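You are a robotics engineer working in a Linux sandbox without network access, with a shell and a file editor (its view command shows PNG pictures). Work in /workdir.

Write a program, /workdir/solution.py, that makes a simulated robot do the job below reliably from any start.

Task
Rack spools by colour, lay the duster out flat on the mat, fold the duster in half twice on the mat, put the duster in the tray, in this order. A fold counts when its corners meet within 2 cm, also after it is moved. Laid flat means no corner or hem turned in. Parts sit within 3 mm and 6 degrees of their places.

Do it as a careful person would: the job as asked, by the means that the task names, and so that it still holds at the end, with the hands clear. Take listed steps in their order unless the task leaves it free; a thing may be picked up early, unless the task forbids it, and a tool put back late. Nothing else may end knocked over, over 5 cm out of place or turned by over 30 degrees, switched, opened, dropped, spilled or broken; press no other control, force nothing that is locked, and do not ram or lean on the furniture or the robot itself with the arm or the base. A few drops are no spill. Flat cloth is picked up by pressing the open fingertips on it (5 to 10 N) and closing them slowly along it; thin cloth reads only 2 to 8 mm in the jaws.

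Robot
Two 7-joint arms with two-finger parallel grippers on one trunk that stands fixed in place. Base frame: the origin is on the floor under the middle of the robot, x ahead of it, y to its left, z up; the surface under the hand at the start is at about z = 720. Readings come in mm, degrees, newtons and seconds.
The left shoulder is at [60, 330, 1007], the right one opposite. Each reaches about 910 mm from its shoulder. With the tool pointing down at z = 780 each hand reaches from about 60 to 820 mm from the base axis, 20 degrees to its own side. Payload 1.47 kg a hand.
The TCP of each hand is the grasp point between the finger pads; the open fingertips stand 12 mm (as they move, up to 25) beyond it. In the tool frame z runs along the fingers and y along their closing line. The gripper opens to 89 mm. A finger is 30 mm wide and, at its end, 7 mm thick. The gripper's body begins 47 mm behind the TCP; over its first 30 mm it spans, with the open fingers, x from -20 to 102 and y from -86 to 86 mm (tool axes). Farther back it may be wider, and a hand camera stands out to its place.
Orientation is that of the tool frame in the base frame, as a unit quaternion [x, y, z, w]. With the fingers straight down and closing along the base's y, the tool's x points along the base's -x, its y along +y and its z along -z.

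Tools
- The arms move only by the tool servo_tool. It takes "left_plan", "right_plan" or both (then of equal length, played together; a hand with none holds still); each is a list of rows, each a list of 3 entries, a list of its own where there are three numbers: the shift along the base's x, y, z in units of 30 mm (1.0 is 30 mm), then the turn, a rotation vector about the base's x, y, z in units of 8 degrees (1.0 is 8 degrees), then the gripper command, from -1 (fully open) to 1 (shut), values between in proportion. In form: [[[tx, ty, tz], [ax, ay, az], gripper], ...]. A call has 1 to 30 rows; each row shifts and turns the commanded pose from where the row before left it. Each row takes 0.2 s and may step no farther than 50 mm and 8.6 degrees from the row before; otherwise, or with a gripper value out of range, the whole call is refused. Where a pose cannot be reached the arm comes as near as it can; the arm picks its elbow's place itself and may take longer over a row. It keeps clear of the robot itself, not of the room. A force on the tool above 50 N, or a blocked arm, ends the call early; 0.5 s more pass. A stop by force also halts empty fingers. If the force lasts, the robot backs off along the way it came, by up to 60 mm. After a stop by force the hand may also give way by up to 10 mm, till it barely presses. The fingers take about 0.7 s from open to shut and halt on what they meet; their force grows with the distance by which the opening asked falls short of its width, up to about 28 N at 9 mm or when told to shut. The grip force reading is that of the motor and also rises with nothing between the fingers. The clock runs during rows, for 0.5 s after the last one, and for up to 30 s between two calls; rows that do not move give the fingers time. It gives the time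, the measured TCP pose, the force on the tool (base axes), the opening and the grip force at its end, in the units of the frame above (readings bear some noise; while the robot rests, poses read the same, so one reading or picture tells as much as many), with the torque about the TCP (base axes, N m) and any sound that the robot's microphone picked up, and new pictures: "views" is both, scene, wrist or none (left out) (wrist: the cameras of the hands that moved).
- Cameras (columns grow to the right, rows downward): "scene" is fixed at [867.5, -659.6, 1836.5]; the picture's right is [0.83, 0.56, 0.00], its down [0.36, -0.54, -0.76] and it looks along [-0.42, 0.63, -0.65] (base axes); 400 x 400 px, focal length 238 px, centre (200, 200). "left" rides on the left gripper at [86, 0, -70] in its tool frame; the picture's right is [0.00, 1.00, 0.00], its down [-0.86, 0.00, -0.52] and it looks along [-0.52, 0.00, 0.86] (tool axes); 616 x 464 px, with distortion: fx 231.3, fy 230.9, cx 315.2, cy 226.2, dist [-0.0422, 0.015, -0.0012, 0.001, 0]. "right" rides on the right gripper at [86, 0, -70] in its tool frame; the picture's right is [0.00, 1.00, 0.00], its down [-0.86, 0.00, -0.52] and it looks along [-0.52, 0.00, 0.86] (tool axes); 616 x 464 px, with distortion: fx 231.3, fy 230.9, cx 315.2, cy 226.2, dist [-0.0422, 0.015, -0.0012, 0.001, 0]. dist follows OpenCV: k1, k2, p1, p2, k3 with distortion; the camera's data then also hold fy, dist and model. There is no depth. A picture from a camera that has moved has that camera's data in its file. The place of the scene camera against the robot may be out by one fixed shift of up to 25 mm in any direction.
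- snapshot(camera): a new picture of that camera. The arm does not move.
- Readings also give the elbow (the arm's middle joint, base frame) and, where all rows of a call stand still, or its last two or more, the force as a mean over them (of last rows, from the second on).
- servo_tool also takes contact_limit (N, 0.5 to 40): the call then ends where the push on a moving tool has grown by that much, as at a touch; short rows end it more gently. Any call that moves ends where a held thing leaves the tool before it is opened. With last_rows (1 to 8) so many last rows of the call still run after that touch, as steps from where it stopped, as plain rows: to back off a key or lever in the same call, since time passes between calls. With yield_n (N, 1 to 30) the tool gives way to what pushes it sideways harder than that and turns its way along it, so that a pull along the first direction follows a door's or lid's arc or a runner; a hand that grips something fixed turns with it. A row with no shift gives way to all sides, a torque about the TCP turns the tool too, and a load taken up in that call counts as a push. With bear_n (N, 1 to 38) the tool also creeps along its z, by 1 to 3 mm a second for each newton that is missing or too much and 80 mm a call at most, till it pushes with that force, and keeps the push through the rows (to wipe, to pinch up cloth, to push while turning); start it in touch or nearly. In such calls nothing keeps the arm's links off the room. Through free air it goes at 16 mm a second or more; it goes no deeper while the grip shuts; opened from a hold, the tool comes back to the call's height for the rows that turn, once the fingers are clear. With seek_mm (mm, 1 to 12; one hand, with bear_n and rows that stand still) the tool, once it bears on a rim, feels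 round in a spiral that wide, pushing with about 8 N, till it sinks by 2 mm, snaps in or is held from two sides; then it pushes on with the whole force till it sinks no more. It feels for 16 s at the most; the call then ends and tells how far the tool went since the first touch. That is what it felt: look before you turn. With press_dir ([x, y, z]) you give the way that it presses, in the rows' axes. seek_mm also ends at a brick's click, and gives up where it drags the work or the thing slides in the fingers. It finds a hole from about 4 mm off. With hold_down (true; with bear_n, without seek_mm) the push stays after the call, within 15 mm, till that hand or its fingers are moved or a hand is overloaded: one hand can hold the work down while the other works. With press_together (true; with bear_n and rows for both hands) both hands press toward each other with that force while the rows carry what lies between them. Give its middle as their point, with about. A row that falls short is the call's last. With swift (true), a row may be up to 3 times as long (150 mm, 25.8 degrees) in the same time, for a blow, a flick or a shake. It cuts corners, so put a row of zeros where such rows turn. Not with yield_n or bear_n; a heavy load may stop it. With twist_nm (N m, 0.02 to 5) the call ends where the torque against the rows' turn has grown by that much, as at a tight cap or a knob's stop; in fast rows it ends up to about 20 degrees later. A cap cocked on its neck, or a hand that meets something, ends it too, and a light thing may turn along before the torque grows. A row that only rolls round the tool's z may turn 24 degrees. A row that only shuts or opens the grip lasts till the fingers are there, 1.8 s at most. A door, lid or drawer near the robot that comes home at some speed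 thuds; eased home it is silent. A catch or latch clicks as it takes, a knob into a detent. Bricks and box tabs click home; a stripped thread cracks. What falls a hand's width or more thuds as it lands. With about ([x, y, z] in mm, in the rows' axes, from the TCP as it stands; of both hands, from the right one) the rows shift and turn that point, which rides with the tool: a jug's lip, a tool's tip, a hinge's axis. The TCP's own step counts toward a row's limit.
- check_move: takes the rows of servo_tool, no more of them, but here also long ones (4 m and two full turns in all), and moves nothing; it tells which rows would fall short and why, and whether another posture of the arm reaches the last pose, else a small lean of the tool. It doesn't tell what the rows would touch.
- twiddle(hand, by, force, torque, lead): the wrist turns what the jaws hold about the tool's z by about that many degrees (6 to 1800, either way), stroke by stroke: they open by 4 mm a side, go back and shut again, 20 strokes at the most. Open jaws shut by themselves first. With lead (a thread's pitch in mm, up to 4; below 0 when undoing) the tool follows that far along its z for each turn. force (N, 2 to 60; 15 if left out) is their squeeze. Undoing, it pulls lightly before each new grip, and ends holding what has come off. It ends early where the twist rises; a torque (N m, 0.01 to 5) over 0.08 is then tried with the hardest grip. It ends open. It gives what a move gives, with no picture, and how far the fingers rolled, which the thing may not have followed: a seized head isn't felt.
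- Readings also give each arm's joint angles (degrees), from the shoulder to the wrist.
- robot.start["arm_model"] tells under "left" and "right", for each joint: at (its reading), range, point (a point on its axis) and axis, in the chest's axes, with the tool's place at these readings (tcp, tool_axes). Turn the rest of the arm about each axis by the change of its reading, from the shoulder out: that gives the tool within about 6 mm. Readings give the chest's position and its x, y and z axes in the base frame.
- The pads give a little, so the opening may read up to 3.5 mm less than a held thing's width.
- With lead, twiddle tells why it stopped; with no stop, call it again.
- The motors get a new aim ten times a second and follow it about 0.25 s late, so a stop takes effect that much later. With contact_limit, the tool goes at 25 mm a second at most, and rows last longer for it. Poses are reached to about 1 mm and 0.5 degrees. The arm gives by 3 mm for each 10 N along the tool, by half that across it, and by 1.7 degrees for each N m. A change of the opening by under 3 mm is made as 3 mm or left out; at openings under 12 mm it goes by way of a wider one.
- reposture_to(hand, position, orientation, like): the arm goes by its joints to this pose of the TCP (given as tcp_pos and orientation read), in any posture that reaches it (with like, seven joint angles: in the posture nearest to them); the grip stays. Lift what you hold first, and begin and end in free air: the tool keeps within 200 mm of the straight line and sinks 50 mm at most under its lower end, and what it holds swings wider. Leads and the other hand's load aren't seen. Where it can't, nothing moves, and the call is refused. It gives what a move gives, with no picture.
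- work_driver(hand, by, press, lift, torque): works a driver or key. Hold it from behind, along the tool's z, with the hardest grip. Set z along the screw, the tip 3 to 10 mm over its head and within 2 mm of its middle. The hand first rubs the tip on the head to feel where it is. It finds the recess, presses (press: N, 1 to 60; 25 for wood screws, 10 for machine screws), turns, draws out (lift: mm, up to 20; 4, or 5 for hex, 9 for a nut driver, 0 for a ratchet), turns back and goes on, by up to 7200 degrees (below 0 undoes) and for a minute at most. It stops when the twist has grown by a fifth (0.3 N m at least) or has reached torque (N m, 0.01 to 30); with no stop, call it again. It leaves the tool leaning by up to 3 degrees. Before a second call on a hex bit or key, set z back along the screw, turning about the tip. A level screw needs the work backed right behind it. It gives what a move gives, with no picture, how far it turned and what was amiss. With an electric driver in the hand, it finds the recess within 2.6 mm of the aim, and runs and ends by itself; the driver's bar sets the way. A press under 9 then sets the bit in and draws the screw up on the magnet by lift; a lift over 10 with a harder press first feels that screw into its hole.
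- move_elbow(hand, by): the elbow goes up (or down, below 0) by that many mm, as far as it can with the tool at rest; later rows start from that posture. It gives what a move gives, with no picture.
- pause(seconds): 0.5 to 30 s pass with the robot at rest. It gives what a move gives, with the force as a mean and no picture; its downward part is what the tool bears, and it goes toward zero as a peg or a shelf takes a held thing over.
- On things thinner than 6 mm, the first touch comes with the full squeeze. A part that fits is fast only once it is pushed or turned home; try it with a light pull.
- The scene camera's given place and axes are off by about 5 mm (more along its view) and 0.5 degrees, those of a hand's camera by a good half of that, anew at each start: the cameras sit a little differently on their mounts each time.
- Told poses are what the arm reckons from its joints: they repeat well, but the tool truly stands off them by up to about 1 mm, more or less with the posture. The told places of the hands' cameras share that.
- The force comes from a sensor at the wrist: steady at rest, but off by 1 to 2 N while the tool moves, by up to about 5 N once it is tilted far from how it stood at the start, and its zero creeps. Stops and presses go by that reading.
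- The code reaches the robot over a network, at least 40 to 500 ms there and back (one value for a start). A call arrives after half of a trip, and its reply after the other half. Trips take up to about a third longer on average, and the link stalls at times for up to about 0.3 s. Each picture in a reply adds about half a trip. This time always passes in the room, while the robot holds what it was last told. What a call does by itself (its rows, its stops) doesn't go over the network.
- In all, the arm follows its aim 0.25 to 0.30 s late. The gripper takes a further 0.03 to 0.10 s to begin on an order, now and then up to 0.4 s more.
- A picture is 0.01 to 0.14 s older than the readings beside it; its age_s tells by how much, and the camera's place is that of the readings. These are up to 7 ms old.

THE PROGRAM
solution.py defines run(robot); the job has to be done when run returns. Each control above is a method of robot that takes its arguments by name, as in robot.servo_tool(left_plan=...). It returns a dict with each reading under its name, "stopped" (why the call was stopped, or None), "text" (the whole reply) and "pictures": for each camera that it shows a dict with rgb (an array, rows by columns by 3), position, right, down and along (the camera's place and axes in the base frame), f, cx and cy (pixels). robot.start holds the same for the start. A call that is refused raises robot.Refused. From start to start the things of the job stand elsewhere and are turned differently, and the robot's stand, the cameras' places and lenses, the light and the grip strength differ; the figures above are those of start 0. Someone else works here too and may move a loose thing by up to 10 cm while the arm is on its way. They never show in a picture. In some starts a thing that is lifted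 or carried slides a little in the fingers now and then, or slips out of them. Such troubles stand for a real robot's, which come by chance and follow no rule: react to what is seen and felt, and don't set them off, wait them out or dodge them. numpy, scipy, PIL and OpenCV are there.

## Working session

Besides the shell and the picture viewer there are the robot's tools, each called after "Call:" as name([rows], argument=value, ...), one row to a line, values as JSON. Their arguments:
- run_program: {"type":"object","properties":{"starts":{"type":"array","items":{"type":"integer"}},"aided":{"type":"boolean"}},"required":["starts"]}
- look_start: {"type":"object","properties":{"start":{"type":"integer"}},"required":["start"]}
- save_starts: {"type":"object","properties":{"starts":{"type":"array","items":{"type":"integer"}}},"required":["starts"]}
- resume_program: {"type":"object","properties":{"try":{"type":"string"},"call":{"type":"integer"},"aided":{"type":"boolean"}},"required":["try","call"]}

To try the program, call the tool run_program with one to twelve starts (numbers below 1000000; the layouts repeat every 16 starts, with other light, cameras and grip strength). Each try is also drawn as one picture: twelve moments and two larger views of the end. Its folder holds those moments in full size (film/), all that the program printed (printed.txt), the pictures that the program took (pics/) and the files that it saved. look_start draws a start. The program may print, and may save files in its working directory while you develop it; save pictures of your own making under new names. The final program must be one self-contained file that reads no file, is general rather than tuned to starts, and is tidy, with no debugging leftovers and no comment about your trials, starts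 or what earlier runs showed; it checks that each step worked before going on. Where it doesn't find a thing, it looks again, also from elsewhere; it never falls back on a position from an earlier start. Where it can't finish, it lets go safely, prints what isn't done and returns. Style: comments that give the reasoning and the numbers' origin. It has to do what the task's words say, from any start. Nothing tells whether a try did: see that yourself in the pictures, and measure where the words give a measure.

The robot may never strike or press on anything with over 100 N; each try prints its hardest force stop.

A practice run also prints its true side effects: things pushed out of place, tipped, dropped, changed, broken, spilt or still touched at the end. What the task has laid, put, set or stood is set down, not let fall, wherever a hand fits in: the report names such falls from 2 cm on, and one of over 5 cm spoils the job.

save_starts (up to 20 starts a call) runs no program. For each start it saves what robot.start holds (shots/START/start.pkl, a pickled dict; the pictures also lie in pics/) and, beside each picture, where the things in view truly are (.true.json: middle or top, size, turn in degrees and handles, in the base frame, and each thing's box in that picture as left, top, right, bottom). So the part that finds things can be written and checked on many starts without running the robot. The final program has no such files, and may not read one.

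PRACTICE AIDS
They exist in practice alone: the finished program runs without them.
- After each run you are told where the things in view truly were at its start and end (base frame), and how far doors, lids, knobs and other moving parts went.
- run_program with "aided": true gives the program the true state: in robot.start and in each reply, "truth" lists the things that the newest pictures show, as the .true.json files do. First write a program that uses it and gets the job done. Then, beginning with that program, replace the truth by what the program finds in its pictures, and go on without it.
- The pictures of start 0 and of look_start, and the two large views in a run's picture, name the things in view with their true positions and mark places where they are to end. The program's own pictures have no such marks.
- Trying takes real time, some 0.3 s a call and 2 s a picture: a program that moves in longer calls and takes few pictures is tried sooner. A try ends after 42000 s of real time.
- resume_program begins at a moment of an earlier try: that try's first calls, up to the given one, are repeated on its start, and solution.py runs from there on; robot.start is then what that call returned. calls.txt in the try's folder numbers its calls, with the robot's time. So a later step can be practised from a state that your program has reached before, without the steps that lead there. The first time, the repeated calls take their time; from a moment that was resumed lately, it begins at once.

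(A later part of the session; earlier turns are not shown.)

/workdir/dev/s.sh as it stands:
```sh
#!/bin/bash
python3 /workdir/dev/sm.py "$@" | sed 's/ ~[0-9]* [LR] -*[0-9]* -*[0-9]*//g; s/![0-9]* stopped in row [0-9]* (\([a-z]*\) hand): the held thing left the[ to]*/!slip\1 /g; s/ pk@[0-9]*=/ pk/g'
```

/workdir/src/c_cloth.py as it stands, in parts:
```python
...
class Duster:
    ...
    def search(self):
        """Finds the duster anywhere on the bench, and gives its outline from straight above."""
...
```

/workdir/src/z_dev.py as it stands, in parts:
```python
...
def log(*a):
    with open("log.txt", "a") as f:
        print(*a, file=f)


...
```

Call:
run_program(starts=[167,168,169,170,171,172,173,174,175,176,177,178], aided=true)

```text
start 167: the program ran to its end; ended at 767 s after 283 calls; force stops 0; side effects: none; picture: runs/160_start167/film.png
truly, at the start (base frame, mm): spool middle [483.0, -452.0, 746.0], turned 108.0 degrees; spool middle [353.0, -293.0, 746.0], turned 57.0 degrees; spool middle [713.0, -294.0, 746.0], turned 6.0 degrees; spool middle [509.0, -341.0, 746.0], turned 80.0 degrees; spool middle [339.0, -384.0, 746.0], turned -34.0 degrees; spool middle [633.0, -335.0, 746.0], turned -97.0 degrees; duster middle [392.0, 336.0, 736.0], its own corners [[381.0, 451.0, 721.0], [368.0, 342.0, 721.0], [392.0, 291.0, 771.0], [406.0, 389.0, 721.0]], 31% lying open; mat top [500.0, 25.0, 723.0], turned -90.0 degrees; duster tray top [630.0, 350.0, 724.0], turned -90.0 degrees; spool rack middle [505.0, -205.0, 749.0], turned -90.0 degrees; tray middle [630.0, 350.0, 731.0], turned -90.0 degrees
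truly, at the end (base frame, mm): spool middle [352.0, -203.0, 764.0], turned 106.0 degrees; spool middle [413.0, -203.0, 764.0], turned 58.0 degrees; spool middle [475.0, -202.0, 764.0], turned 7.0 degrees; spool middle [538.0, -202.0, 764.0], turned 80.0 degrees; spool middle [599.0, -202.0, 764.0], turned -34.0 degrees; spool middle [661.0, -201.0, 764.0], turned -97.0 degrees; duster middle [633.0, 336.0, 727.0], its own corners [[579.0, 257.0, 725.0], [575.0, 260.0, 725.0], [572.0, 261.0, 725.0], [580.0, 257.0, 731.0]], 26% lying open; mat top [500.0, 25.0, 723.0], turned -90.0 degrees; duster tray top [630.0, 350.0, 724.0], turned -90.0 degrees; tray middle [630.0, 350.0, 731.0], turned -90.0 degrees; spool rack middle [506.0, -203.0, 749.0], turned -90.0 degrees; magnifying glass middle [685.0, 672.0, 729.0], turned -70.0 degrees; mug middle [815.0, 642.0, 767.0], turned -50.0 degrees
Done.

start 168: the program ran to its end; ended at 652 s after 276 calls; force stops 0; side effects: none; picture: runs/160_start168/film.png
truly, at the start (base frame, mm): spool middle [644.0, -417.0, 746.0], turned -157.0 degrees; spool middle [454.0, -283.0, 746.0], turned 86.0 degrees; spool middle [756.0, -411.0, 746.0], turned -52.0 degrees; spool middle [586.0, -322.0, 746.0], turned -12.0 degrees; spool middle [454.0, -362.0, 746.0], turned -89.0 degrees; spool middle [745.0, -305.0, 746.0], turned 12.0 degrees; duster middle [458.0, 367.0, 737.0], its own corners [[512.0, 455.0, 721.0], [474.0, 385.0, 721.0], [469.0, 346.0, 742.0], [512.0, 395.0, 721.0]], 29% lying open; mat top [600.0, 25.0, 723.0], turned -90.0 degrees; duster tray top [730.0, 350.0, 724.0], turned -90.0 degrees; spool rack middle [605.0, -205.0, 749.0], turned -90.0 degrees
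truly, at the end (base frame, mm): spool middle [448.0, -205.0, 764.0], turned -155.0 degrees; spool middle [510.0, -204.0, 764.0], turned 146.0 degrees; spool middle [572.0, -204.0, 764.0], turned -52.0 degrees; spool middle [635.0, -204.0, 764.0], turned -12.0 degrees; spool middle [696.0, -204.0, 764.0], turned -89.0 degrees; spool middle [758.0, -205.0, 764.0], turned 13.0 degrees; duster middle [730.0, 333.0, 727.0], its own corners [[676.0, 254.0, 732.0], [676.0, 258.0, 737.0], [671.0, 258.0, 725.0], [676.0, 260.0, 730.0]], 27% lying open; mat top [600.0, 25.0, 723.0], turned -90.0 degrees; duster tray top [730.0, 350.0, 724.0], turned -90.0 degrees; tray middle [730.0, 350.0, 731.0], turned -90.0 degrees; spool rack middle [603.0, -204.0, 749.0], turned -90.0 degrees; magnifying glass middle [785.0, 672.0, 729.0], turned -70.0 degrees; mug middle [915.0, 642.0, 767.0], turned -50.0 degrees
Done.

start 169: the program ran to its end; ended at 537 s after 231 calls; force stops 0; side effects: none; picture: runs/160_start169/film.png
truly, at the start (base frame, mm): spool middle [570.0, -417.0, 746.0], turned -19.0 degrees; spool middle [474.0, -346.0, 746.0], turned -55.0 degrees; spool middle [717.0, -467.0, 746.0], turned -45.0 degrees; spool middle [600.0, -326.0, 746.0], turned -2.0 degrees; spool middle [454.0, -445.0, 746.0], turned 10.0 degrees; spool middle [667.0, -346.0, 746.0], turned 19.0 degrees; duster middle [468.0, 258.0, 735.0], its own corners [[476.0, 380.0, 721.0], [443.0, 270.0, 721.0], [436.0, 210.0, 731.0], [517.0, 299.0, 721.0]], 33% lying open; mat top [600.0, -25.0, 723.0], turned -90.0 degrees; duster tray top [730.0, 300.0, 724.0], turned -90.0 degrees; spool rack middle [605.0, -255.0, 749.0], turned -90.0 degrees; tray middle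 [730.0, 300.0, 731.0], turned -90.0 degrees
truly, at the end (base frame, mm): spool middle [450.0, -252.0, 764.0], turned -18.0 degrees; spool middle [512.0, -252.0, 764.0], turned -55.0 degrees; spool middle [574.0, -252.0, 764.0], turned -45.0 degrees; spool middle [636.0, -252.0, 764.0], turned 88.0 degrees; spool middle [698.0, -252.0, 764.0], turned 11.0 degrees; spool middle [760.0, -253.0, 764.0], turned 17.0 degrees; duster middle [727.0, 289.0, 727.0], its own corners [[669.0, 214.0, 727.0], [667.0, 213.0, 725.0], [664.0, 217.0, 725.0], [670.0, 218.0, 736.0]], 27% lying open; mat top [600.0, -25.0, 723.0], turned -90.0 degrees; duster tray top [730.0, 300.0, 724.0], turned -90.0 degrees; tray middle [730.0, 300.0, 731.0], turned -90.0 degrees; spool rack middle [605.0, -253.0, 749.0], turned -90.0 degrees; magnifying glass middle [785.0, 622.0, 729.0], turned -70.0 degrees; mug middle [915.0, 592.0, 767.0], turned -50.0 degrees
Done.

start 170: the program ran to its end; ended at 569 s after 208 calls; force stops 0; side effects: none; picture: runs/160_start170/film.png
truly, at the start (base frame, mm): spool middle [609.0, -655.0, 746.0], turned 136.0 degrees; spool middle [555.0, -522.0, 746.0], turned 24.0 degrees; spool middle [749.0, -522.0, 746.0], turned -54.0 degrees; spool middle [621.0, -441.0, 746.0], turned -47.0 degrees; spool middle [431.0, -492.0, 746.0], turned 68.0 degrees; spool middle [746.0, -436.0, 746.0], turned -6.0 degrees; duster middle [477.0, 170.0, 737.0], its own corners [[490.0, 282.0, 721.0], [451.0, 180.0, 721.0], [462.0, 145.0, 766.0], [538.0, 214.0, 721.0]], 27% lying open; mat top [600.0, -125.0, 723.0], turned -90.0 degrees; duster tray top [730.0, 200.0, 724.0], turned -90.0 degrees; spool rack middle [605.0, -355.0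, 749.0], turned -90.0 degrees; tray middle [730.0, 200.0, 731.0], turned -90.0 degrees
truly, at the end (base frame, mm): spool middle [446.0, -354.0, 764.0], turned 135.0 degrees; spool middle [508.0, -354.0, 764.0], turned 24.0 degrees; spool middle [570.0, -353.0, 764.0], turned -53.0 degrees; spool middle [632.0, -353.0, 764.0], turned -76.0 degrees; spool middle [694.0, -353.0, 764.0], turned 69.0 degrees; spool middle [756.0, -353.0, 764.0], turned -50.0 degrees; duster middle [732.0, 200.0, 727.0], its own corners [[669.0, 129.0, 731.0], [672.0, 140.0, 739.0], [663.0, 129.0, 725.0], [667.0, 129.0, 731.0]], 25% lying open; mat top [600.0, -125.0, 723.0], turned -90.0 degrees; duster tray top [722.0, 208.0, 724.0], turned -86.0 degrees; tray middle [722.0, 208.0, 731.0], turned -86.0 degrees; spool rack middle [601.0, -353.0, 749.0], turned -90.0 degrees; magnifying glass middle [785.0, 522.0, 729.0], turned -70.0 degrees; mug middle [915.0, 492.0, 767.0], turned -50.0 degrees
Done.

start 171: the program ran to its end; ended at 452 s after 188 calls; force stops 0; side effects: none; picture: runs/160_start171/film.png
truly, at the start (base frame, mm): spool middle [610.0, -389.0, 746.0], turned -89.0 degrees; spool middle [414.0, -291.0, 746.0], turned -18.0 degrees; spool middle [787.0, -328.0, 746.0], turned 146.0 degrees; spool middle [569.0, -296.0, 746.0], turned -144.0 degrees; spool middle [489.0, -465.0, 746.0], turned -87.0 degrees; spool middle [681.0, -312.0, 746.0], turned 56.0 degrees; duster middle [410.0, 350.0, 736.0], its own corners [[454.0, 450.0, 721.0], [416.0, 365.0, 721.0], [423.0, 323.0, 723.0], [474.0, 393.0, 722.0]], 30% lying open; mat top [550.0, 25.0, 723.0], turned -90.0 degrees; duster tray top [680.0, 350.0, 724.0], turned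 -90.0 degrees; spool rack middle [555.0, -205.0, 749.0], turned -90.0 degrees; tray middle [680.0, 350.0, 731.0], turned -90.0 degrees
truly, at the end (base frame, mm): spool middle [400.0, -205.0, 764.0], turned -88.0 degrees; spool middle [462.0, -205.0, 764.0], turned 13.0 degrees; spool middle [524.0, -205.0, 764.0], turned 146.0 degrees; spool middle [586.0, -205.0, 764.0], turned -144.0 degrees; spool middle [648.0, -205.0, 764.0], turned -87.0 degrees; spool middle [710.0, -205.0, 764.0], turned 57.0 degrees; duster middle [681.0, 334.0, 727.0], its own corners [[628.0, 257.0, 732.0], [624.0, 259.0, 726.0], [623.0, 262.0, 725.0], [626.0, 260.0, 733.0]], 26% lying open; mat top [550.0, 25.0, 723.0], turned -90.0 degrees; duster tray top [680.0, 350.0, 724.0], turned -90.0 degrees; tray middle [680.0, 350.0, 731.0], turned -90.0 degrees; spool rack middle [555.0, -205.0, 749.0], turned -90.0 degrees; magnifying glass middle [735.0, 672.0, 729.0], turned -70.0 degrees; mug middle [865.0, 642.0, 767.0], turned -50.0 degrees
Done.

start 172: the program ran to its end; ended at 1655 s after 642 calls; force stops 0; side effects: none; picture: runs/160_start172/film.png
truly, at the start (base frame, mm): spool middle [524.0, -502.0, 746.0], turned 170.0 degrees; spool middle [422.0, -362.0, 746.0], turned 12.0 degrees; spool middle [653.0, -490.0, 746.0], turned 109.0 degrees; spool middle [504.0, -366.0, 746.0], turned -61.0 degrees; spool middle [428.0, -486.0, 746.0], turned 125.0 degrees; spool middle [584.0, -378.0, 746.0], turned 11.0 degrees; duster middle [454.0, 280.0, 735.0], its own corners [[513.0, 380.0, 721.0], [459.0, 303.0, 721.0], [409.0, 265.0, 746.0], [532.0, 311.0, 721.0]], 30% lying open; mat top [600.0, -25.0, 723.0], turned -90.0 degrees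; duster tray top [730.0, 300.0, 724.0], turned -90.0 degrees; spool rack middle [605.0, -255.0, 749.0], turned -90.0 degrees
truly, at the end (base frame, mm): spool middle [449.0, -256.0, 764.0], turned 170.0 degrees; spool middle [511.0, -255.0, 764.0], turned 13.0 degrees; spool middle [574.0, -255.0, 764.0], turned 108.0 degrees; spool middle [636.0, -255.0, 764.0], turned -61.0 degrees; spool middle [697.0, -255.0, 764.0], turned 125.0 degrees; spool middle [760.0, -255.0, 764.0], turned 12.0 degrees; duster middle [516.0, -16.0, 739.0], its own corners [[543.0, -97.0, 725.0], [512.0, 100.0, 725.0], [518.0, -56.0, 724.0], [541.0, -103.0, 725.0]], 25% lying open; mat top [600.0, -25.0, 723.0], turned -90.0 degrees; duster tray top [730.0, 300.0, 724.0], turned -90.0 degrees; spool rack middle [605.0, -255.0, 749.0], turned -90.0 degrees; tray middle [730.0, 300.0, 731.0], turned -90.0 degrees; short divider middle [560.0, 723.0, 737.0], turned 0.0 degrees
Not done: lay the duster flat, fold it twice and put it in the tray

start 173: the program ran to its end; ended at 1710 s after 699 calls; force stops 0; side effects: none; picture: runs/160_start173/film.png
truly, at the start (base frame, mm): spool middle [540.0, -363.0, 746.0], turned 7.0 degrees; spool middle [358.0, -316.0, 746.0], turned 118.0 degrees; spool middle [572.0, -438.0, 746.0], turned -66.0 degrees; spool middle [498.0, -274.0, 746.0], turned -142.0 degrees; spool middle [447.0, -437.0, 746.0], turned -47.0 degrees; spool middle [586.0, -250.0, 746.0], turned 7.0 degrees; duster middle [414.0, 389.0, 736.0], its own corners [[478.0, 479.0, 721.0], [427.0, 399.0, 721.0], [417.0, 363.0, 734.0], [473.0, 433.0, 721.0]], 29% lying open; mat top [550.0, 75.0, 723.0], turned -90.0 degrees; duster tray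 top [680.0, 400.0, 724.0], turned -90.0 degrees; tray middle [680.0, 400.0, 731.0], turned -90.0 degrees; spool rack middle [555.0, -155.0, 749.0], turned -90.0 degrees
truly, at the end (base frame, mm): spool middle [400.0, -155.0, 764.0], turned 22.0 degrees; spool middle [462.0, -155.0, 764.0], turned 118.0 degrees; spool middle [524.0, -155.0, 764.0], turned -66.0 degrees; spool middle [586.0, -155.0, 764.0], turned -142.0 degrees; spool middle [648.0, -155.0, 764.0], turned -47.0 degrees; spool middle [711.0, -155.0, 764.0], turned 6.0 degrees; duster middle [674.0, 396.0, 727.0], its own corners [[603.0, 334.0, 733.0], [605.0, 327.0, 725.0], [605.0, 327.0, 726.0], [604.0, 333.0, 727.0]], 26% lying open; mat top [550.0, 75.0, 723.0], turned -90.0 degrees; duster tray top [680.0, 400.0, 724.0], turned -90.0 degrees; tray middle [680.0, 400.0, 731.0], turned -90.0 degrees; spool rack middle [555.0, -155.0, 749.0], turned -90.0 degrees; magnifying glass middle [735.0, 722.0, 729.0], turned -70.0 degrees; mug middle [865.0, 692.0, 767.0], turned -50.0 degrees
Done.

start 174: the program ran to its end; ended at 1061 s after 396 calls; force stops 0; side effects: none; picture: runs/160_start174/film.png
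truly, at the start (base frame, mm): spool middle [627.0, -548.0, 746.0], turned 79.0 degrees; spool middle [446.0, -415.0, 746.0], turned 162.0 degrees; spool middle [702.0, -487.0, 746.0], turned 165.0 degrees; spool middle [541.0, -431.0, 746.0], turned -19.0 degrees; spool middle [522.0, -529.0, 746.0], turned -68.0 degrees; spool middle [669.0, -396.0, 746.0], turned 56.0 degrees; duster middle [467.0, 296.0, 738.0], its own corners [[511.0, 394.0, 721.0], [449.0, 295.0, 721.0], [495.0, 272.0, 721.0], [494.0, 350.0, 722.0]], 27% lying open; mat top [600.0, -75.0, 723.0], turned -90.0 degrees; duster tray top [730.0, 250.0, 724.0], turned -90.0 degrees; spool rack middle [605.0, -305.0, 749.0], turned -90.0 degrees; tray middle [730.0, 250.0, 731.0], turned -90.0 degrees
truly, at the end (base frame, mm): spool middle [450.0, -303.0, 764.0], turned 78.0 degrees; spool middle [512.0, -304.0, 764.0], turned 163.0 degrees; spool middle [574.0, -303.0, 764.0], turned 165.0 degrees; spool middle [636.0, -303.0, 764.0], turned -19.0 degrees; spool middle [698.0, -303.0, 764.0], turned -69.0 degrees; spool middle [760.0, -304.0, 764.0], turned 56.0 degrees; duster middle [712.0, 259.0, 727.0], its own corners [[642.0, 193.0, 730.0], [645.0, 192.0, 725.0], [648.0, 190.0, 725.0], [646.0, 192.0, 725.0]], 26% lying open; mat top [600.0, -75.0, 723.0], turned -90.0 degrees; duster tray top [722.0, 258.0, 724.0], turned -86.0 degrees; tray middle [722.0, 258.0, 731.0], turned -86.0 degrees; magnifying glass middle [785.0, 572.0, 729.0], turned -70.0 degrees; spool rack middle [605.0, -304.0, 749.0], turned -90.0 degrees; mug middle [915.0, 542.0, 767.0], turned -50.0 degrees
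Done.

start 175: the program ran to its end; ended at 1842 s after 763 calls; force stops 0; side effects: none; picture: runs/160_start175/film.png
truly, at the start (base frame, mm): spool middle [458.0, -488.0, 746.0], turned 79.0 degrees; spool middle [419.0, -404.0, 746.0], turned 165.0 degrees; spool middle [568.0, -450.0, 746.0], turned -171.0 degrees; spool middle [492.0, -329.0, 746.0], turned 93.0 degrees; spool middle [341.0, -398.0, 746.0], turned 22.0 degrees; spool middle [645.0, -333.0, 746.0], turned 13.0 degrees; duster middle [389.0, 299.0, 732.0], its own corners [[390.0, 417.0, 721.0], [367.0, 319.0, 721.0], [354.0, 245.0, 726.0], [460.0, 329.0, 721.0]], 36% lying open; mat top [500.0, -25.0, 723.0], turned -90.0 degrees; duster tray top [630.0, 300.0, 724.0], turned -90.0 degrees; spool rack middle [505.0, -255.0, 749.0], turned -90.0 degrees; tray middle [630.0, 300.0, 731.0], turned -90.0 degrees
truly, at the end (base frame, mm): spool middle [351.0, -255.0, 764.0], turned 79.0 degrees; spool middle [413.0, -254.0, 764.0], turned 165.0 degrees; spool middle [475.0, -254.0, 764.0], turned -170.0 degrees; spool middle [537.0, -254.0, 764.0], turned 167.0 degrees; spool middle [599.0, -255.0, 764.0], turned 22.0 degrees; spool middle [661.0, -254.0, 764.0], turned -31.0 degrees; duster middle [566.0, 21.0, 725.0], its own corners [[695.0, -127.0, 732.0], [667.0, 128.0, 731.0], [444.0, 175.0, 726.0], [422.0, -120.0, 724.0]], 95% lying open; mat top [500.0, -25.0, 723.0], turned -90.0 degrees; duster tray top [630.0, 300.0, 724.0], turned -90.0 degrees; spool rack middle [506.0, -254.0, 749.0], turned -90.0 degrees; tray middle [630.0, 300.0, 731.0], turned -90.0 degrees; short divider middle [460.0, 723.0, 737.0], turned 0.0 degrees
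Not done: lay the duster flat, fold it twice and put it in the tray

start 176: the program ran to its end; ended at 2100 s after 804 calls; force stops 0; side effects: none; picture: runs/160_start176/film.png
truly, at the start (base frame, mm): spool middle [555.0, -374.0, 746.0], turned -101.0 degrees; spool middle [434.0, -334.0, 746.0], turned -98.0 degrees; spool middle [573.0, -455.0, 746.0], turned 7.0 degrees; spool middle [548.0, -297.0, 746.0], turned 128.0 degrees; spool middle [487.0, -427.0, 746.0], turned 179.0 degrees; spool middle [679.0, -333.0, 746.0], turned 95.0 degrees; duster middle [516.0, 349.0, 737.0], its own corners [[547.0, 467.0, 721.0], [516.0, 372.0, 720.0], [438.0, 277.0, 721.0], [550.0, 338.0, 721.0]], 26% lying open; mat top [600.0, 25.0, 723.0], turned -90.0 degrees; duster tray top [730.0, 350.0, 724.0], turned -90.0 degrees; spool rack middle [605.0, -205.0, 749.0], turned -90.0 degrees
truly, at the end (base frame, mm): spool middle [452.0, -203.0, 764.0], turned -72.0 degrees; spool middle [513.0, -204.0, 764.0], turned -99.0 degrees; spool middle [575.0, -203.0, 764.0], turned 6.0 degrees; spool middle [638.0, -204.0, 764.0], turned 172.0 degrees; spool middle [699.0, -204.0, 764.0], turned 179.0 degrees; spool middle [761.0, -204.0, 764.0], turned 94.0 degrees; duster middle [723.0, 341.0, 727.0], its own corners [[662.0, 266.0, 727.0], [658.0, 275.0, 729.0], [658.0, 274.0, 730.0], [659.0, 268.0, 725.0]], 27% lying open; mat top [600.0, 25.0, 723.0], turned -90.0 degrees; duster tray top [730.0, 350.0, 724.0], turned -90.0 degrees; tray middle [730.0, 350.0, 731.0], turned -90.0 degrees; spool rack middle [606.0, -204.0, 749.0], turned -90.0 degrees; magnifying glass middle [785.0, 672.0, 729.0], turned -70.0 degrees; mug middle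 [915.0, 642.0, 767.0], turned -50.0 degrees
Done.

start 177: the program ran to its end; ended at 1202 s after 459 calls; force stops 0; side effects: none; picture: runs/160_start177/film.png
truly, at the start (base frame, mm): spool middle [497.0, -447.0, 746.0], turned 165.0 degrees; spool middle [385.0, -355.0, 746.0], turned -16.0 degrees; spool middle [783.0, -370.0, 746.0], turned -13.0 degrees; spool middle [495.0, -372.0, 746.0], turned -16.0 degrees; spool middle [385.0, -494.0, 746.0], turned 31.0 degrees; spool middle [656.0, -367.0, 746.0], turned 25.0 degrees; duster middle [410.0, 348.0, 737.0], its own corners [[468.0, 441.0, 721.0], [402.0, 365.0, 721.0], [420.0, 306.0, 767.0], [471.0, 401.0, 721.0]], 31% lying open; mat top [550.0, -25.0, 723.0], turned -90.0 degrees; duster tray top [680.0, 300.0, 724.0], turned -90.0 degrees; spool rack middle [555.0, -255.0, 749.0], turned -90.0 degrees; tray middle [680.0, 300.0, 731.0], turned -90.0 degrees
truly, at the end (base frame, mm): spool middle [402.0, -257.0, 764.0], turned 165.0 degrees; spool middle [464.0, -256.0, 764.0], turned -15.0 degrees; spool middle [526.0, -256.0, 764.0], turned -14.0 degrees; spool middle [588.0, -256.0, 764.0], turned 29.0 degrees; spool middle [649.0, -256.0, 764.0], turned 32.0 degrees; spool middle [712.0, -256.0, 764.0], turned 25.0 degrees; duster middle [667.0, 292.0, 728.0], its own corners [[596.0, 227.0, 728.0], [595.0, 229.0, 728.0], [596.0, 232.0, 730.0], [596.0, 231.0, 729.0]], 26% lying open; mat top [550.0, -25.0, 723.0], turned -90.0 degrees; duster tray top [680.0, 300.0, 724.0], turned -90.0 degrees; tray middle [680.0, 300.0, 731.0], turned -90.0 degrees; spool rack middle [557.0, -256.0, 749.0], turned -90.0 degrees; magnifying glass middle [735.0, 622.0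, 729.0], turned -70.0 degrees; mug middle [865.0, 592.0, 767.0], turned -50.0 degrees
Done.

start 178: the program ran to its end; ended at 1178 s after 422 calls; force stops 0; side effects: none; picture: runs/160_start178/film.png
truly, at the start (base frame, mm): spool middle [562.0, -565.0, 746.0], turned 124.0 degrees; spool middle [540.0, -404.0, 746.0], turned 77.0 degrees; spool middle [751.0, -514.0, 746.0], turned 25.0 degrees; spool middle [634.0, -402.0, 746.0], turned 117.0 degrees; spool middle [551.0, -484.0, 746.0], turned 31.0 degrees; spool middle [758.0, -404.0, 746.0], turned -158.0 degrees; duster middle [507.0, 302.0, 739.0], its own corners [[547.0, 394.0, 721.0], [494.0, 308.0, 721.0], [549.0, 285.0, 727.0], [549.0, 359.0, 721.0]], 28% lying open; mat top [650.0, -75.0, 723.0], turned -90.0 degrees; duster tray top [780.0, 250.0, 724.0], turned -90.0 degrees
truly, at the end (base frame, mm): spool middle [499.0, -302.0, 764.0], turned 124.0 degrees; spool middle [562.0, -302.0, 764.0], turned 106.0 degrees; spool middle [624.0, -301.0, 764.0], turned 23.0 degrees; spool middle [686.0, -301.0, 764.0], turned 116.0 degrees; spool middle [748.0, -301.0, 764.0], turned 61.0 degrees; spool middle [810.0, -301.0, 764.0], turned -159.0 degrees; duster middle [773.0, 250.0, 727.0], its own corners [[714.0, 175.0, 730.0], [714.0, 175.0, 725.0], [710.0, 183.0, 732.0], [709.0, 182.0, 731.0]], 26% lying open; mat top [650.0, -75.0, 723.0], turned -90.0 degrees; duster tray top [778.0, 253.0, 724.0], turned -89.0 degrees; tray middle [778.0, 253.0, 731.0], turned -89.0 degrees; magnifying glass middle [835.0, 572.0, 729.0], turned -70.0 degrees; spool rack middle [655.0, -302.0, 749.0], turned -90.0 degrees; mug middle [965.0, 542.0, 767.0], turned -50.0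 degrees
Done.
```

```bash
cd /workdir; dev/s.sh 160 | sed -E 's/=[0-9.]+\/f/:/g'
```

```text
== 167: SPOOLS True
  @70 .31 g2.1 len372 g3.1 span388 tri@102 adv45 g2.1 @131:30 p02un @139:30 psweep0 @147:38 p0un2un @156:39 proll0 @164:32 p0un2un @172:33 psweep0 @180:61 p0un2un @188:59 X(duster does not come flat)
  @200 .93 * relay g2.4 g2.8 @226:14 p02un @234:5 FLAT g2.4/2.4 F1@242 F1@244(301x139) * u 0.5 pk13 * past [3. 6.] pk13 [0 0][3.6 1.4] high 12 * bulge 13 rough 9 g3.1 pk12 pk10 pk10 pk11 [0 4][6.4 4.9] high 6 * bulge 7 rough 8 DUSTER True
== 168: SPOOLS True
  @69 .29 g2.4 len291 g1.9 len363 g2.9 span393 tri@110 adv20 adv38 g3.1 @147:27 p02un @155:36 psweep0 @163:61 p0un2un @171:50 proll0 @179:42 p0un2un @187:9 p13 @195:4 p12un @203:2 p0un3 @211:3 p13 @219:2 p0un3 @227:4 FLAT g1.9/2.4 F1@235 F1@237(278x150) * u 0.5 pk11 * past [3. 3.] pk11 [0 0][0.8 0.3] high 8 * bulge 8 rough 8 g3.1 pk11 pk12 pk13 pk13 [2 2][4.5 3 ] high 11 * bulge 8 rough 7 DUSTER True
== 169: SPOOLS True
  @69 .33 g1.9 len352 g2.6 span378 span393 tri@105 adv21 adv33 g1.9 @142:24 p02un @150:18 proll0 @158:31 p0un2un @166:13 p13 @174:8 p0un2un @182:4 FLAT g2.9/2.6 F1@190 F1@192(300x138) * u -1.0 pk14 * past [3. 5.] pk14 [0 0][2 0.5] high 10 * bulge 12 rough 8 g3.5 pk11 pk13 pk13 pk13 [0 2][2.2 5.1] high 9 * bulge 6 rough 7 DUSTER True
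== 170: SPOOLS True
  @80 .27 g2.4 len356 !slipright g1.9 span388 tri@114 adv32 g2.4 @143:26 p02un @151:9 p13 @159:5 FLAT g2.4/2.4 F1@167 F1@169(281x151) * u -3.0 pk18 * past [4. 3.] pk18 [7 0][-0.7 3.5] high 3 * bulge 11 rough 8 g3.1 pk18 pk21 pk20 pk20 [8 4][0.2 2.5] high 6 * bulge 6 rough 7 DUSTER True
== 171: SPOOLS True
  @70 .3 g2.3 len380 g2.3 span396 tri@102 adv33 g2.1 @131:12 p02un @139:4 FLAT g2.3/2.3 F1@147 F1@149(301x139) * u 0.5 pk11 * past [ 4. 11.] pk11 [5 0][6.2 2.5] high 5 * bulge 9 rough 10 g3.2 pk11 pk10 pk10 pk10 [2 2][3.4 1.9] high 5 * bulge 7 rough 10 DUSTER True
== 172: SPOOLS True
  @69 .3 g2.1 len368 g2.3 span391 tri@101 adv25 adv41 g3.2 @138:24 p02un @146:17 proll0 @154:40 p0un2un @162:19 psweep0 @170:21 p0un2un @178:14 p13 @186:9 pbend0 @192:9 p0un2un @200:10 proll0 @208:19 p0un2un @216:13 X(duster does not come flat)
  @227 .97 * relay g2.1 g2.1 @253:21 p02un @261:22 proll2 @269:28 p02un @277:24 psweep0 @285:37 p0un2un @293:25 proll0 @301:26 p0un2un @309:22 proll0 @317:23 p0un2un @325:13 X(duster does not come flat)
  @336 .95 g0.0 g2.8 len325 g2.1 span357 !slipleft X(duster slipped)
  @385 .25 g2.1 len314 g2.8 span335 !slipright X(duster slipped)
  @421 .26 g2.3 len258 g2.3 len292 g3.2 span359 span374 len341 g2.8 span367 span380 tri@495 adv31 g2.3 @524:34 p02un @532:16 pbend0 @540:17 pbend2 @548:10 pbend2 @556:11 p13 @564:6 p02un @572:9 p13 @580:7 FLAT g2.3/2.3 F1@588 F1@590(277x150) * u -1.0 pk36 * past [3. 3.] pk37 [4 0][-0.4 1.3] high 24 * bulge 33 rough 9 X(corners do not meet)
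  @612 .25 g2.8 len329 g2.1 !slipleft X(stopped in row 24 (left hand): h)
== 173: SPOOLS True
  @70 .29 g2.9 len285 g2.0 len372 g2.0 span401 tri@111 adv51 g0.0 g2.0 @145:20 p02un @153:23 p13 @161:14 pbend3 @167:14 pbend3 @175:12 p13 @183:11 p02un @191:11 p13 @199:11 p02un @207:11 p13 @215:11 p02un @223:11 X(duster does not come flat)
  @234 .95 * relay g5.9 g0.0 g2.9 @265:14 p02un @273:14 p13 @282:12 pbend3 @290:10 pbend3 @298:10 p02un @306:12 p13 @314:11 p02un @322:12 p13 @330:11 p02un @338:13 X(duster does not come flat)
  @349 .95 g2.3 len381 g2.9 span397 tri@374 adv31 g2.9 @403:28 p02un @411:28 p13 @419:28 p02un @427:28 p13 @435:22 p02un @443:12 p13 @452:10 p02un @460:14 p13 @468:14 p02un @476:16 pbend0 @484:7 FLAT g2.3/2.3 F1@492 F1@494(278x150) * u 0.5 pk18 * past [2. 7.] pk17 [22 0][1 0.5] high 7 * bulge 7 rough 10 pk24 [0 0][4.2 7.6] high 6 * bulge 10 rough 8 g2.3 pk28 pk21 pk20 pk20 [0 0][5.8 8 ] high 0 * bulge 15 rough 8 X(corners do not meet)
  @554 .28 g2.0 len319 g0.0 g2.0 len341 g2.3 span376 span401 tri@604 adv47 g2.0 @634:13 p02un @642:9 p13 @650:3 FLAT g2.3/2.3 F1@658 F1@660(300x138) * u 0.5 pk9 * past [4. 1.] pk9 [0 0][0.5 1.5] high 6 * bulge 5 rough 8 g2.0 pk7 pk9 pk11 pk11 [4 0][-0.6 1 ] high 5 * bulge 5 rough 8 DUSTER True
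== 174: SPOOLS True
  @68 .27 g2.0 len330 g3.6 span394 tri@100 adv51 g2.0 @129:27 p02un @137:9 p13 @145:4 FLAT g2.4/2.4 F1@153 F1@155(301x141) * u -2.5 pk10 * past [4. 4.] pk10 [0 0][0 2.5] high 5 * bulge 8 rough 8 g2.0 pk11 pk21 pk21 pk21 [20 0][4.9 0.8] high 6 * bulge 6 rough 8 X(corners do not meet)
  @202 .26 g2.0 len344 g1.2 g2.0 len350 g2.0 span384 tri@248 adv46 g1.5 g2.0 @282:20 p02un @291:21 p13 @299:12 p02un @307:15 p13 @315:14 p02un @323:6 p13 @331:4 FLAT g2.0/2.4 F1@339 F1@341(279x151) * u -3.0 pk6 * past [6. 1.] pk8 [0 0][2.5 3.5] high 5 * bulge 6 rough 8 !slipleft g1.5 !slipleft g1.5 !slipleft g2.0 pk7 pk8 pk9 pk8 [0 0][3.5 2.5] high 5 * bulge 6 rough 7 DUSTER True
== 175: SPOOLS True
  @69 .36 g1.5 g1.9 len341 g3.7 span373 span387 tri@110 adv29 adv44 g3.0 @147:29 p02un @155:39 psweep0 @163:65 p0un2un @171:54 proll0 @179:54 p0un2un @187:24 psweep0 @195:33 p0un2un X(a hand has no room for its move)
  @209 .94 * relay g2.2 g2.2 @235:25 p02un @244:21 psweep0 @252:23 p0un2un @260:23 proll2 @268:24 p0un2un @276:22 psweep0 @284:25 p0un2un @292:21 proll2 @301:20 p0un2un @309:19 X(duster does not come flat)
  @321 .94 g0.7 g3.3 len331 g2.2 !slipleft X(duster slipped)
  @365 .25 g3.3 len352 g2.2 span375 X(duster slipped)
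  @408 .24 g1.9 len238 g2.2 len257 g2.2 span325 span338 len292 g2.2 len337 g7.8 span371 tri@491 adv29 adv43 g2.2 @528:38 p02un @536:37 psweep2 @545:46 p02un @553:43 proll2 @561:30 p02un @569:19 proll2 @577:69 p02un @586:20 p03 @594:21 proll0 @602:20 p0un2un @610:19 psweep0 @618:26 X(duster does not come flat)
  @629 .98 g1.9 len366 g2.2 span397 tri@661 adv25 adv57 g1.9 @698:51 p02un @706:38 psweep2 @714:36 p02un @722:36 proll2 @730:31 p02un @739:29 psweep2 @747:39 p02un @756:40 X(duster does not come flat)
== 176: SPOOLS True
  @70 .26 g7.3 len288 g2.3 len372 g2.3 span387 tri@118 adv21 adv41 g2.9 @155:40 p02un @163:17 proll2 @171:42 p02un @179:40 proll2 @187:71 p02un @195:43 p13 @203:45 p12un @211:45 p03 @219:39 p02un @228:43 X(duster does not come flat)
  @239 .91 * relay g2.1 g2.9 @265:52 p02un @274:12 proll2 @282:38 p02un @290:8 p13 @298:9 p02un @306:3 p03 @314:4 FLAT g2.3/2.3 F1@322 F1@324(285x148) * u 0.5 pk29 * past [ 2. 13.] pk29 [22 0][11 -0.4] high 2 * bulge 9 rough 17 pk20 [7 0][8 -0.7] high 1 * bulge 6 rough 8 g2.3 pk21 pk20 pk20 pk20 [14 0][11.1 1.6] high 2 * bulge 5 rough 9 X(corners do not meet)
  @384 .27 g2.3 len236 g0.0 g3.1 len266 g2.9 span302 X(duster slipped)
  @442 .19 g2.1 len297 g0.0 g2.1 len315 g12.7 span373 !slipright X(duster slipped)
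  @504 .22 g12.0 len320 g2.9 span378 span388 tri@540 adv28 adv44 g2.3 @578:26 p02un @586:22 p13 @594:17 p02un @602:6 p03 @610:5 FLAT g2.3/2.3 F1@618 F1@620(280x152) * u 0.5 pk12 * past [ 4. -1.] pk12 [4 0][-3.5 3.2] high 5 * bulge 8 rough 8 X(corners do not meet)
  @642 .26 g2.1 len322 g1.3 g2.9 len359 g9.9 span400 tri@688 adv25 adv40 g0.0 g2.1 @730:26 p02un @738:15 p13 @746:9 p02un @754:4 FLAT g2.3/2.3 F1@762 F1@765(298x139) * u 0.5 pk13 * past [3. 4.] pk13 [2 0][2.3 2.5] high 3 * bulge 11 rough 7 g2.1 pk12 pk10 pk10 pk10 [4 0][1.7 1.5] high 2 * bulge 5 rough 7 DUSTER True
== 177: SPOOLS True
  @69 .31 g2.5 len359 g3.5 span397 tri@101 adv31 g2.5 @130:27 p02un @138:18 p13 @146:16 p02un @155:18 p13 @163:16 p02un @171:23 proll0 @180:22 p0un2un @188:23 psweep0 @196:20 p0un2un @204:16 X(duster does not come flat)
  @215 .94 * relay g2.8 g1.5 g2.5 @246:22 p02un @254:14 proll0 @262:14 p0un2un @271:14 psweep0 @279:22 p0un2un @287:19 psweep0 @295:22 p0un2un @303:19 X(duster does not come flat)
  @314 .98 g0.5 g2.0 len350 g2.5 span386 tri@351 adv44 g1.2 g2.5 @385:17 p02un @393:9 pbend1 @401:5 p13 @410:3 FLAT g2.5/2.5 F1@418 F1@420(281x148) * u 0.5 pk6 * past [5. 2.] pk5 [0 0][3.1 2.5] high 3 * bulge 11 rough 9 g2.0 pk9 pk5 pk4 pk5 [0 0][1.5 3.1] high 2 * bulge 8 rough 8 DUSTER True
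== 178: SPOOLS True
  @69 .28 g2.0 len312 g2.7 span356 span370 len381 g2.7 span395 tri@122 adv28 adv42 g2.0 @159:13 p02un @167:8 p13 @175:3 FLAT g2.4/2.4 F1@183 F1@185(300x138) * u -3.5 pk23 * past [ 2. 14.] X(second fold is askew)
  @202 .27 g2.0 len303 g0.0 g0.7 g2.0 len326 g1.7 g10.5 span359 X(duster slipped)
  @269 .32 g3.7 len181 g2.0 len330 g2.4 span369 span386 tri@322 adv42 g0.0 g2.7 @357:23 p02un @365:14 p13 @373:2 FLAT g2.4/2.4 F1@381 F1@383(277x149) * u -3.5 pk11 * past [5. 2.] pk12 [0 0][-1.7 4.8] high 3 * bulge 9 rough 9 g2.0 pk10 pk10 pk11 pk11 [0 0][-0.3 1.8] high 3 * bulge 9 rough 9 DUSTER True
```

```bash
cd /workdir && cat dev/top.py; python3 dev/top.py 6 1.5 160s167:131r,139r 160s168:147r,155r 160s169:142r,150r 160s172:138r,146r 160s175:147r,155r 160s177:130r,138r
```

```text
exec(open('/workdir/dev/off.py').read())
# top.py cols scale files : top views around the mat
cols,sc=int(sys.argv[1]),float(sys.argv[2])
T=[]
for f in files(sys.argv[3:]):
    v=load(f); d=tr(v,'duster'); m=mat_of(os.path.dirname(f))
    pl=Plan(m+V(0,25),(230,245),724,sc); im=pl.draw(v)[0]
    s=os.path.dirname(f).split('start')[-1]+' '+os.path.basename(f)[1:4]
    if d:
        d=d[0]
        for i,c in enumerate(d['own_corners']): mark(im,pl,v.on_plane(v.pixels(c),724)[0],txt=f'{i}')
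        s+=f" {d['lies_open']} t{d['top_z']-723:.0f}"
    cv2.putText(im,s,(3,im.shape[0]-6),0,.45,(255,255,255),1)
    T.append(im)
show(T,cols)
```

View /workdir/dev/v/a.png

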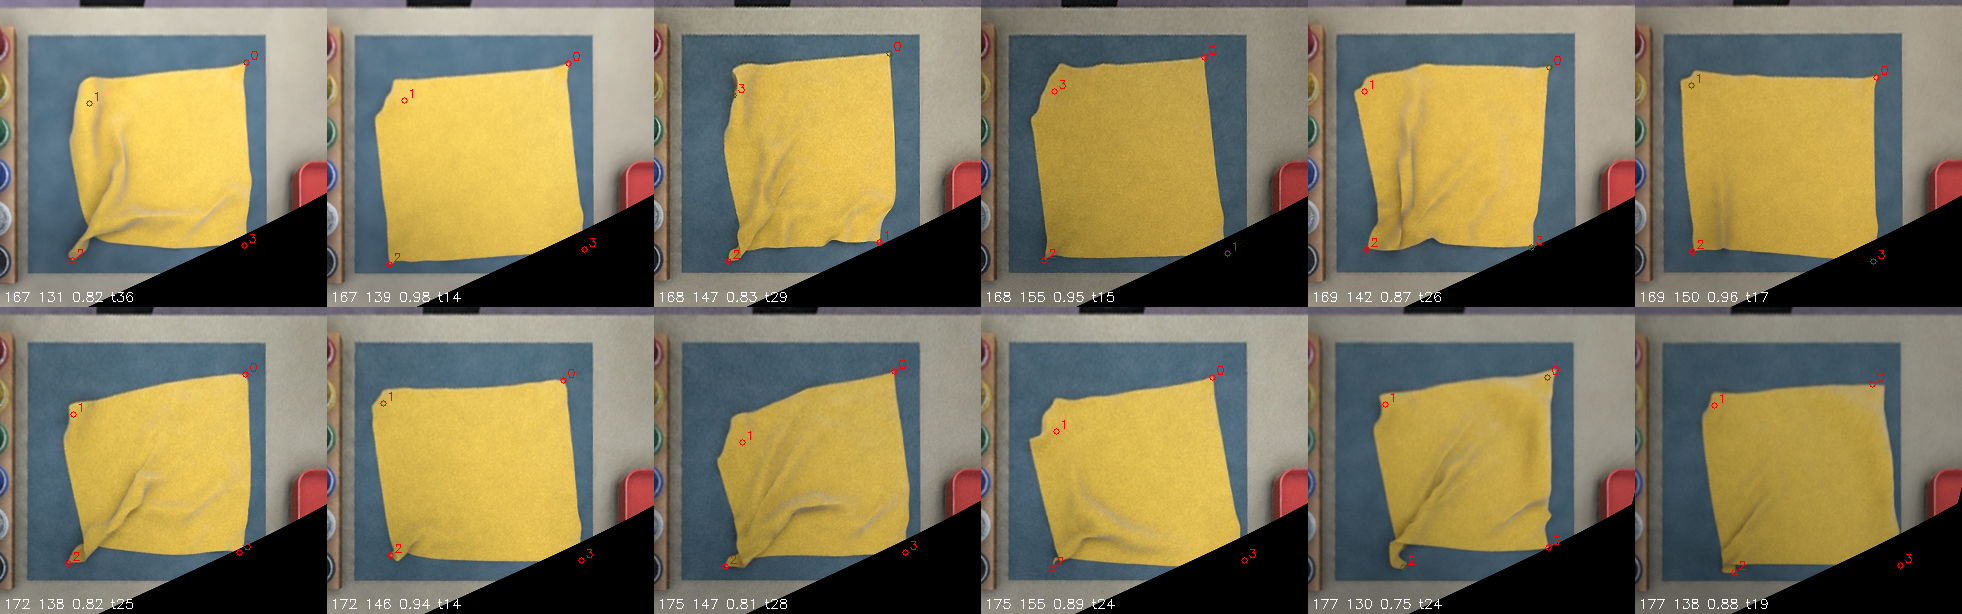

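```bash
cd /workdir && cat > dev/rs.py <<'E'
import glob,re,sys,numpy as np
def arr(s): return np.array([float(x) for x in s.split()])
rows=[]
for d in sorted(glob.glob('/workdir/runs/*_start*')):
    r=int(d.split('/')[-1][:3])
    if r<int(sys.argv[1]): continue
    try: Ls=open(d+'/log.txt').read().split('\n')
    except: continue
    seq=[];seqs=[]
    for l in Ls:
        m=re.match(r'\[(\d+) .*LOOK smooth (\d+) .*(\[\[.*)',l)
        if m:
            if m.group(2)=='0': seq=[];seqs.append(seq)
            seq.append(dict(n=int(m.group(1)),c=np.array(eval(m.group(3)))))
        m=re.search(r'dent \[(.*?)\] gaps \[(.*?)\] lifts \[(.*?)\] angles \[(.*?)\]',l)
        if m and seq: seq[-1].update(dent=arr(m.group(1)),gaps=arr(m.group(2)),lifts=arr(m.group(3)),ang=arr(m.group(4)))
        m=re.search(r'\] pair (.*)',l)
        if m and seq: seq[-1]['act']=m.group(1)
    for a,seq in enumerate(seqs):
        seen=set()
        for k,s in enumerate(seq):
            m=re.match(r'(sweep|roll)(\d)',s.get('act',''))
            if m and k+2<len(seq) and 'gaps' in seq[k+2]:
                i=int(m.group(2))
                rows.append((i,m.group(1),i in seen,f"{r}s{d.split('start')[-1]}:{s['n']}",s['gaps'][i],s['lifts'][i],seq[k+2]['gaps'][i])); seen.add(i)
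for i in range(4):
    for act in ('roll','sweep'):
        for again in (False,True):
            R=[r for r in rows if r[:3]==(i,act,again)]
            if R: print(i,act,'again' if again else 'first',len(R),'fixed',sum(r[6]<10 for r in R),' '.join(f"{r[4]:.0f}/{r[5]:.0f}>{r[6]:.0f}" for r in sorted(R,key=lambda r:r[4])))
E
python3 dev/rs.py 120
```

```text
0 roll first 11 fixed 2 15/4>10 16/-1>16 17/-1>15 18/-2>19 19/0>18 19/3>17 19/-1>19 21/3>3 21/0>20 21/-1>2 23/3>21
0 roll again 13 fixed 3 12/3>15 15/2>4 16/-4>20 16/-3>16 17/2>23 18/6>3 24/2>15 27/6>19 27/11>24 37/8>35 40/6>16 52/9>4 56/6>26
0 sweep first 8 fixed 1 20/5>18 22/6>22 26/3>27 27/12>3 30/-1>37 36/-3>40 36/6>56 37/7>52
0 sweep again 13 fixed 0 15/-1>17 16/2>16 16/-2>21 17/3>16 18/-2>15 19/-2>12 19/-2>17 20/-1>24 21/7>21 23/3>23 24/6>27 24/3>23 35/4>47
1 roll first 3 fixed 1 20/-0>24 20/3>4 24/5>32
1 roll again 3 fixed 1 14/10>37 19/4>2 32/1>27
1 sweep first 2 fixed 1 23/15>15 30/4>8
1 sweep again 2 fixed 0 14/5>11 37/8>16
2 roll first 7 fixed 2 14/1>5 14/-1>24 14/-2>8 14/-0>10 16/3>11 18/1>19 19/-1>42
2 roll again 10 fixed 0 12/11>10 17/-1>18 18/2>19 21/1>14 21/-3>18 23/5>12 26/2>17 38/3>30 42/0>22 45/-1>21
2 sweep first 5 fixed 0 19/7>11 21/7>23 25/9>26 39/1>45 39/6>38
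2 sweep again 6 fixed 1 13/5>5 14/3>18 19/1>21 19/2>21 24/0>12 30/3>35
3 roll first 2 fixed 0 15/-2>17 17/-1>15
3 roll again 1 fixed 0 15/1>17
3 sweep again 1 fixed 0 15/-1>15
```

```bash
cd /workdir && for s in 167 168 169 170 171 172 174 175 177 178; do echo == $s; grep -E "triangle|hanging|laid" runs/160_start$s/log.txt | head -3 | cut -c1-130; done; grep -E "hanging|laid" runs/160_start17[257]/log.txt | cut -c14-140 | awk 'NR<=30' | grep -E "\[2[0-9][0-9] "
```

```text
== 167
[102 t=292] triangle area 32.2 open 0.44 top 764 [[334,253,732],[503,29,725],[368,-143,731],[523,57,729]]
[122 t=337] hanging open 0.16 top 1077 [[485,149,785],[556,-42,847],[516,-90,1071],[516,136,1016]]
[126 t=346] laid open 0.81 top 765 [[371,167,734],[425,-61,724],[655,-90,729],[625,160,724]]
== 168
[110 t=287] triangle area 31.5 open 0.44 top 752 [[432,252,727],[627,42,728],[466,-150,742],[585,52,723]]
[138 t=346] hanging open 0.16 top 1079 [[488,132,763],[507,115,1020],[509,-96,1079],[502,-124,835]]
[142 t=354] laid open 0.81 top 753 [[453,155,729],[719,133,723],[754,-89,743],[513,-76,724]]
== 169
[105 t=264] triangle area 29.4 open 0.4 top 754 [[474,188,744],[612,-5,734],[467,-200,730],[598,-4,726]]
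[133 t=319] hanging open 0.11 top 1074 [[495,87,783],[513,-132,811],[522,-141,1071],[511,44,1008]]
[137 t=327] laid open 0.84 top 751 [[475,112,730],[506,-161,724],[753,-139,723],[725,77,724]]
== 170
[114 t=314] triangle area 39.8 open 0.54 top 759 [[440,109,721],[632,-115,733],[467,-290,736],[540,-77,723]]
[134 t=364] hanging open 0.16 top 1074 [[487,-8,766],[500,-14,1034],[511,-238,1074],[522,-263,832]]
[138 t=372] laid open 0.82 top 758 [[451,11,724],[712,-18,740],[754,-235,734],[509,-253,736]]
== 171
[102 t=254] triangle area 31.6 open 0.45 top 745 [[409,262,726],[585,48,726],[419,-151,728],[578,68,726]]
[122 t=298] hanging open 0.14 top 1071 [[508,157,775],[545,-103,812],[524,-96,1071],[503,141,1018]]
[126 t=306] laid open 0.9 top 747 [[412,175,724],[443,-119,724],[708,-92,723],[669,158,724]]
== 172
[101 t=262] triangle area 31.5 open 0.45 top 762 [[442,207,731],[591,-35,725],[466,-197,742],[630,21,724]]
[129 t=323] hanging open 0.18 top 1077 [[511,97,780],[487,-181,864],[508,-146,1077],[504,79,1018]]
[133 t=333] laid open 0.81 top 761 [[470,123,724],[530,-135,724],[756,-141,739],[724,102,723]]
== 174
[100 t=280] triangle area 29.0 open 0.39 top 761 [[445,158,721],[607,-71,724],[468,-250,734],[603,-50,733]]
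[120 t=331] hanging open 0.14 top 1076 [[515,64,780],[534,-218,842],[513,-196,1076],[513,31,1012]]
[124 t=339] laid open 0.83 top 761 [[472,82,727],[528,-202,736],[759,-193,737],[727,59,724]]
== 175
[110 t=278] triangle area 31.3 open 0.43 top 749 [[330,197,721],[448,-38,724],[369,-196,736],[520,27,729]]
[138 t=343] hanging open 0.2 top 1074 [[510,95,786],[512,-167,888],[514,-147,1074],[516,91,1017]]
[142 t=352] laid open 0.78 top 751 [[369,112,727],[472,-113,724],[657,-142,732],[625,118,725]]
== 177
[101 t=282] triangle area 33.4 open 0.46 top 752 [[389,209,728],[578,-15,727],[419,-185,752],[558,5,734]]
[121 t=331] hanging open 0.12 top 1073 [[525,118,783],[544,-161,837],[493,-136,1073],[519,74,1013]]
[125 t=340] laid open 0.74 top 751 [[425,114,724],[466,-130,724],[696,-131,751],[669,102,724]]
== 178
[122 t=352] triangle area 35.4 open 0.49 top 743 [[437,160,724],[633,-59,724],[468,-248,730],[632,-32,727]]
[150 t=416] hanging open 0.14 top 1072 [[509,75,784],[506,-214,823],[518,-193,1072],[512,37,1014]]
[154 t=424] laid open 0.89 top 746 [[521,89,725],[550,-204,731],[806,-189,738],[776,63,724]]
t172/log.txt:[244 t=583] hanging open 0.15 top 1069 [[506,147,789],[530,-125,814],[511,-141,1069],[512,103,1011]]
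t172/log.txt:[248 t=591] laid open 0.93 top 742 [[476,152,724],[503,-126,724],[757,-140,735],[719,115,723]]
t175/log.txt:[226 t=541] hanging open 0.12 top 1074 [[486,142,793],[523,-134,820],[508,-147,1074],[497,115,1037]]
t175/log.txt:[230 t=550] laid open 0.93 top 741 [[380,151,731],[407,-123,724],[656,-141,741],[619,115,731]]
t177/log.txt:[237 t=612] hanging open 0.15 top 1067 [[515,121,792],[540,-133,819],[517,-141,1063],[497,106,1051]]
t177/log.txt:[241 t=620] laid open 0.89 top 752 [[435,136,729],[460,-141,724],[705,-142,728],[672,89,752]]
```

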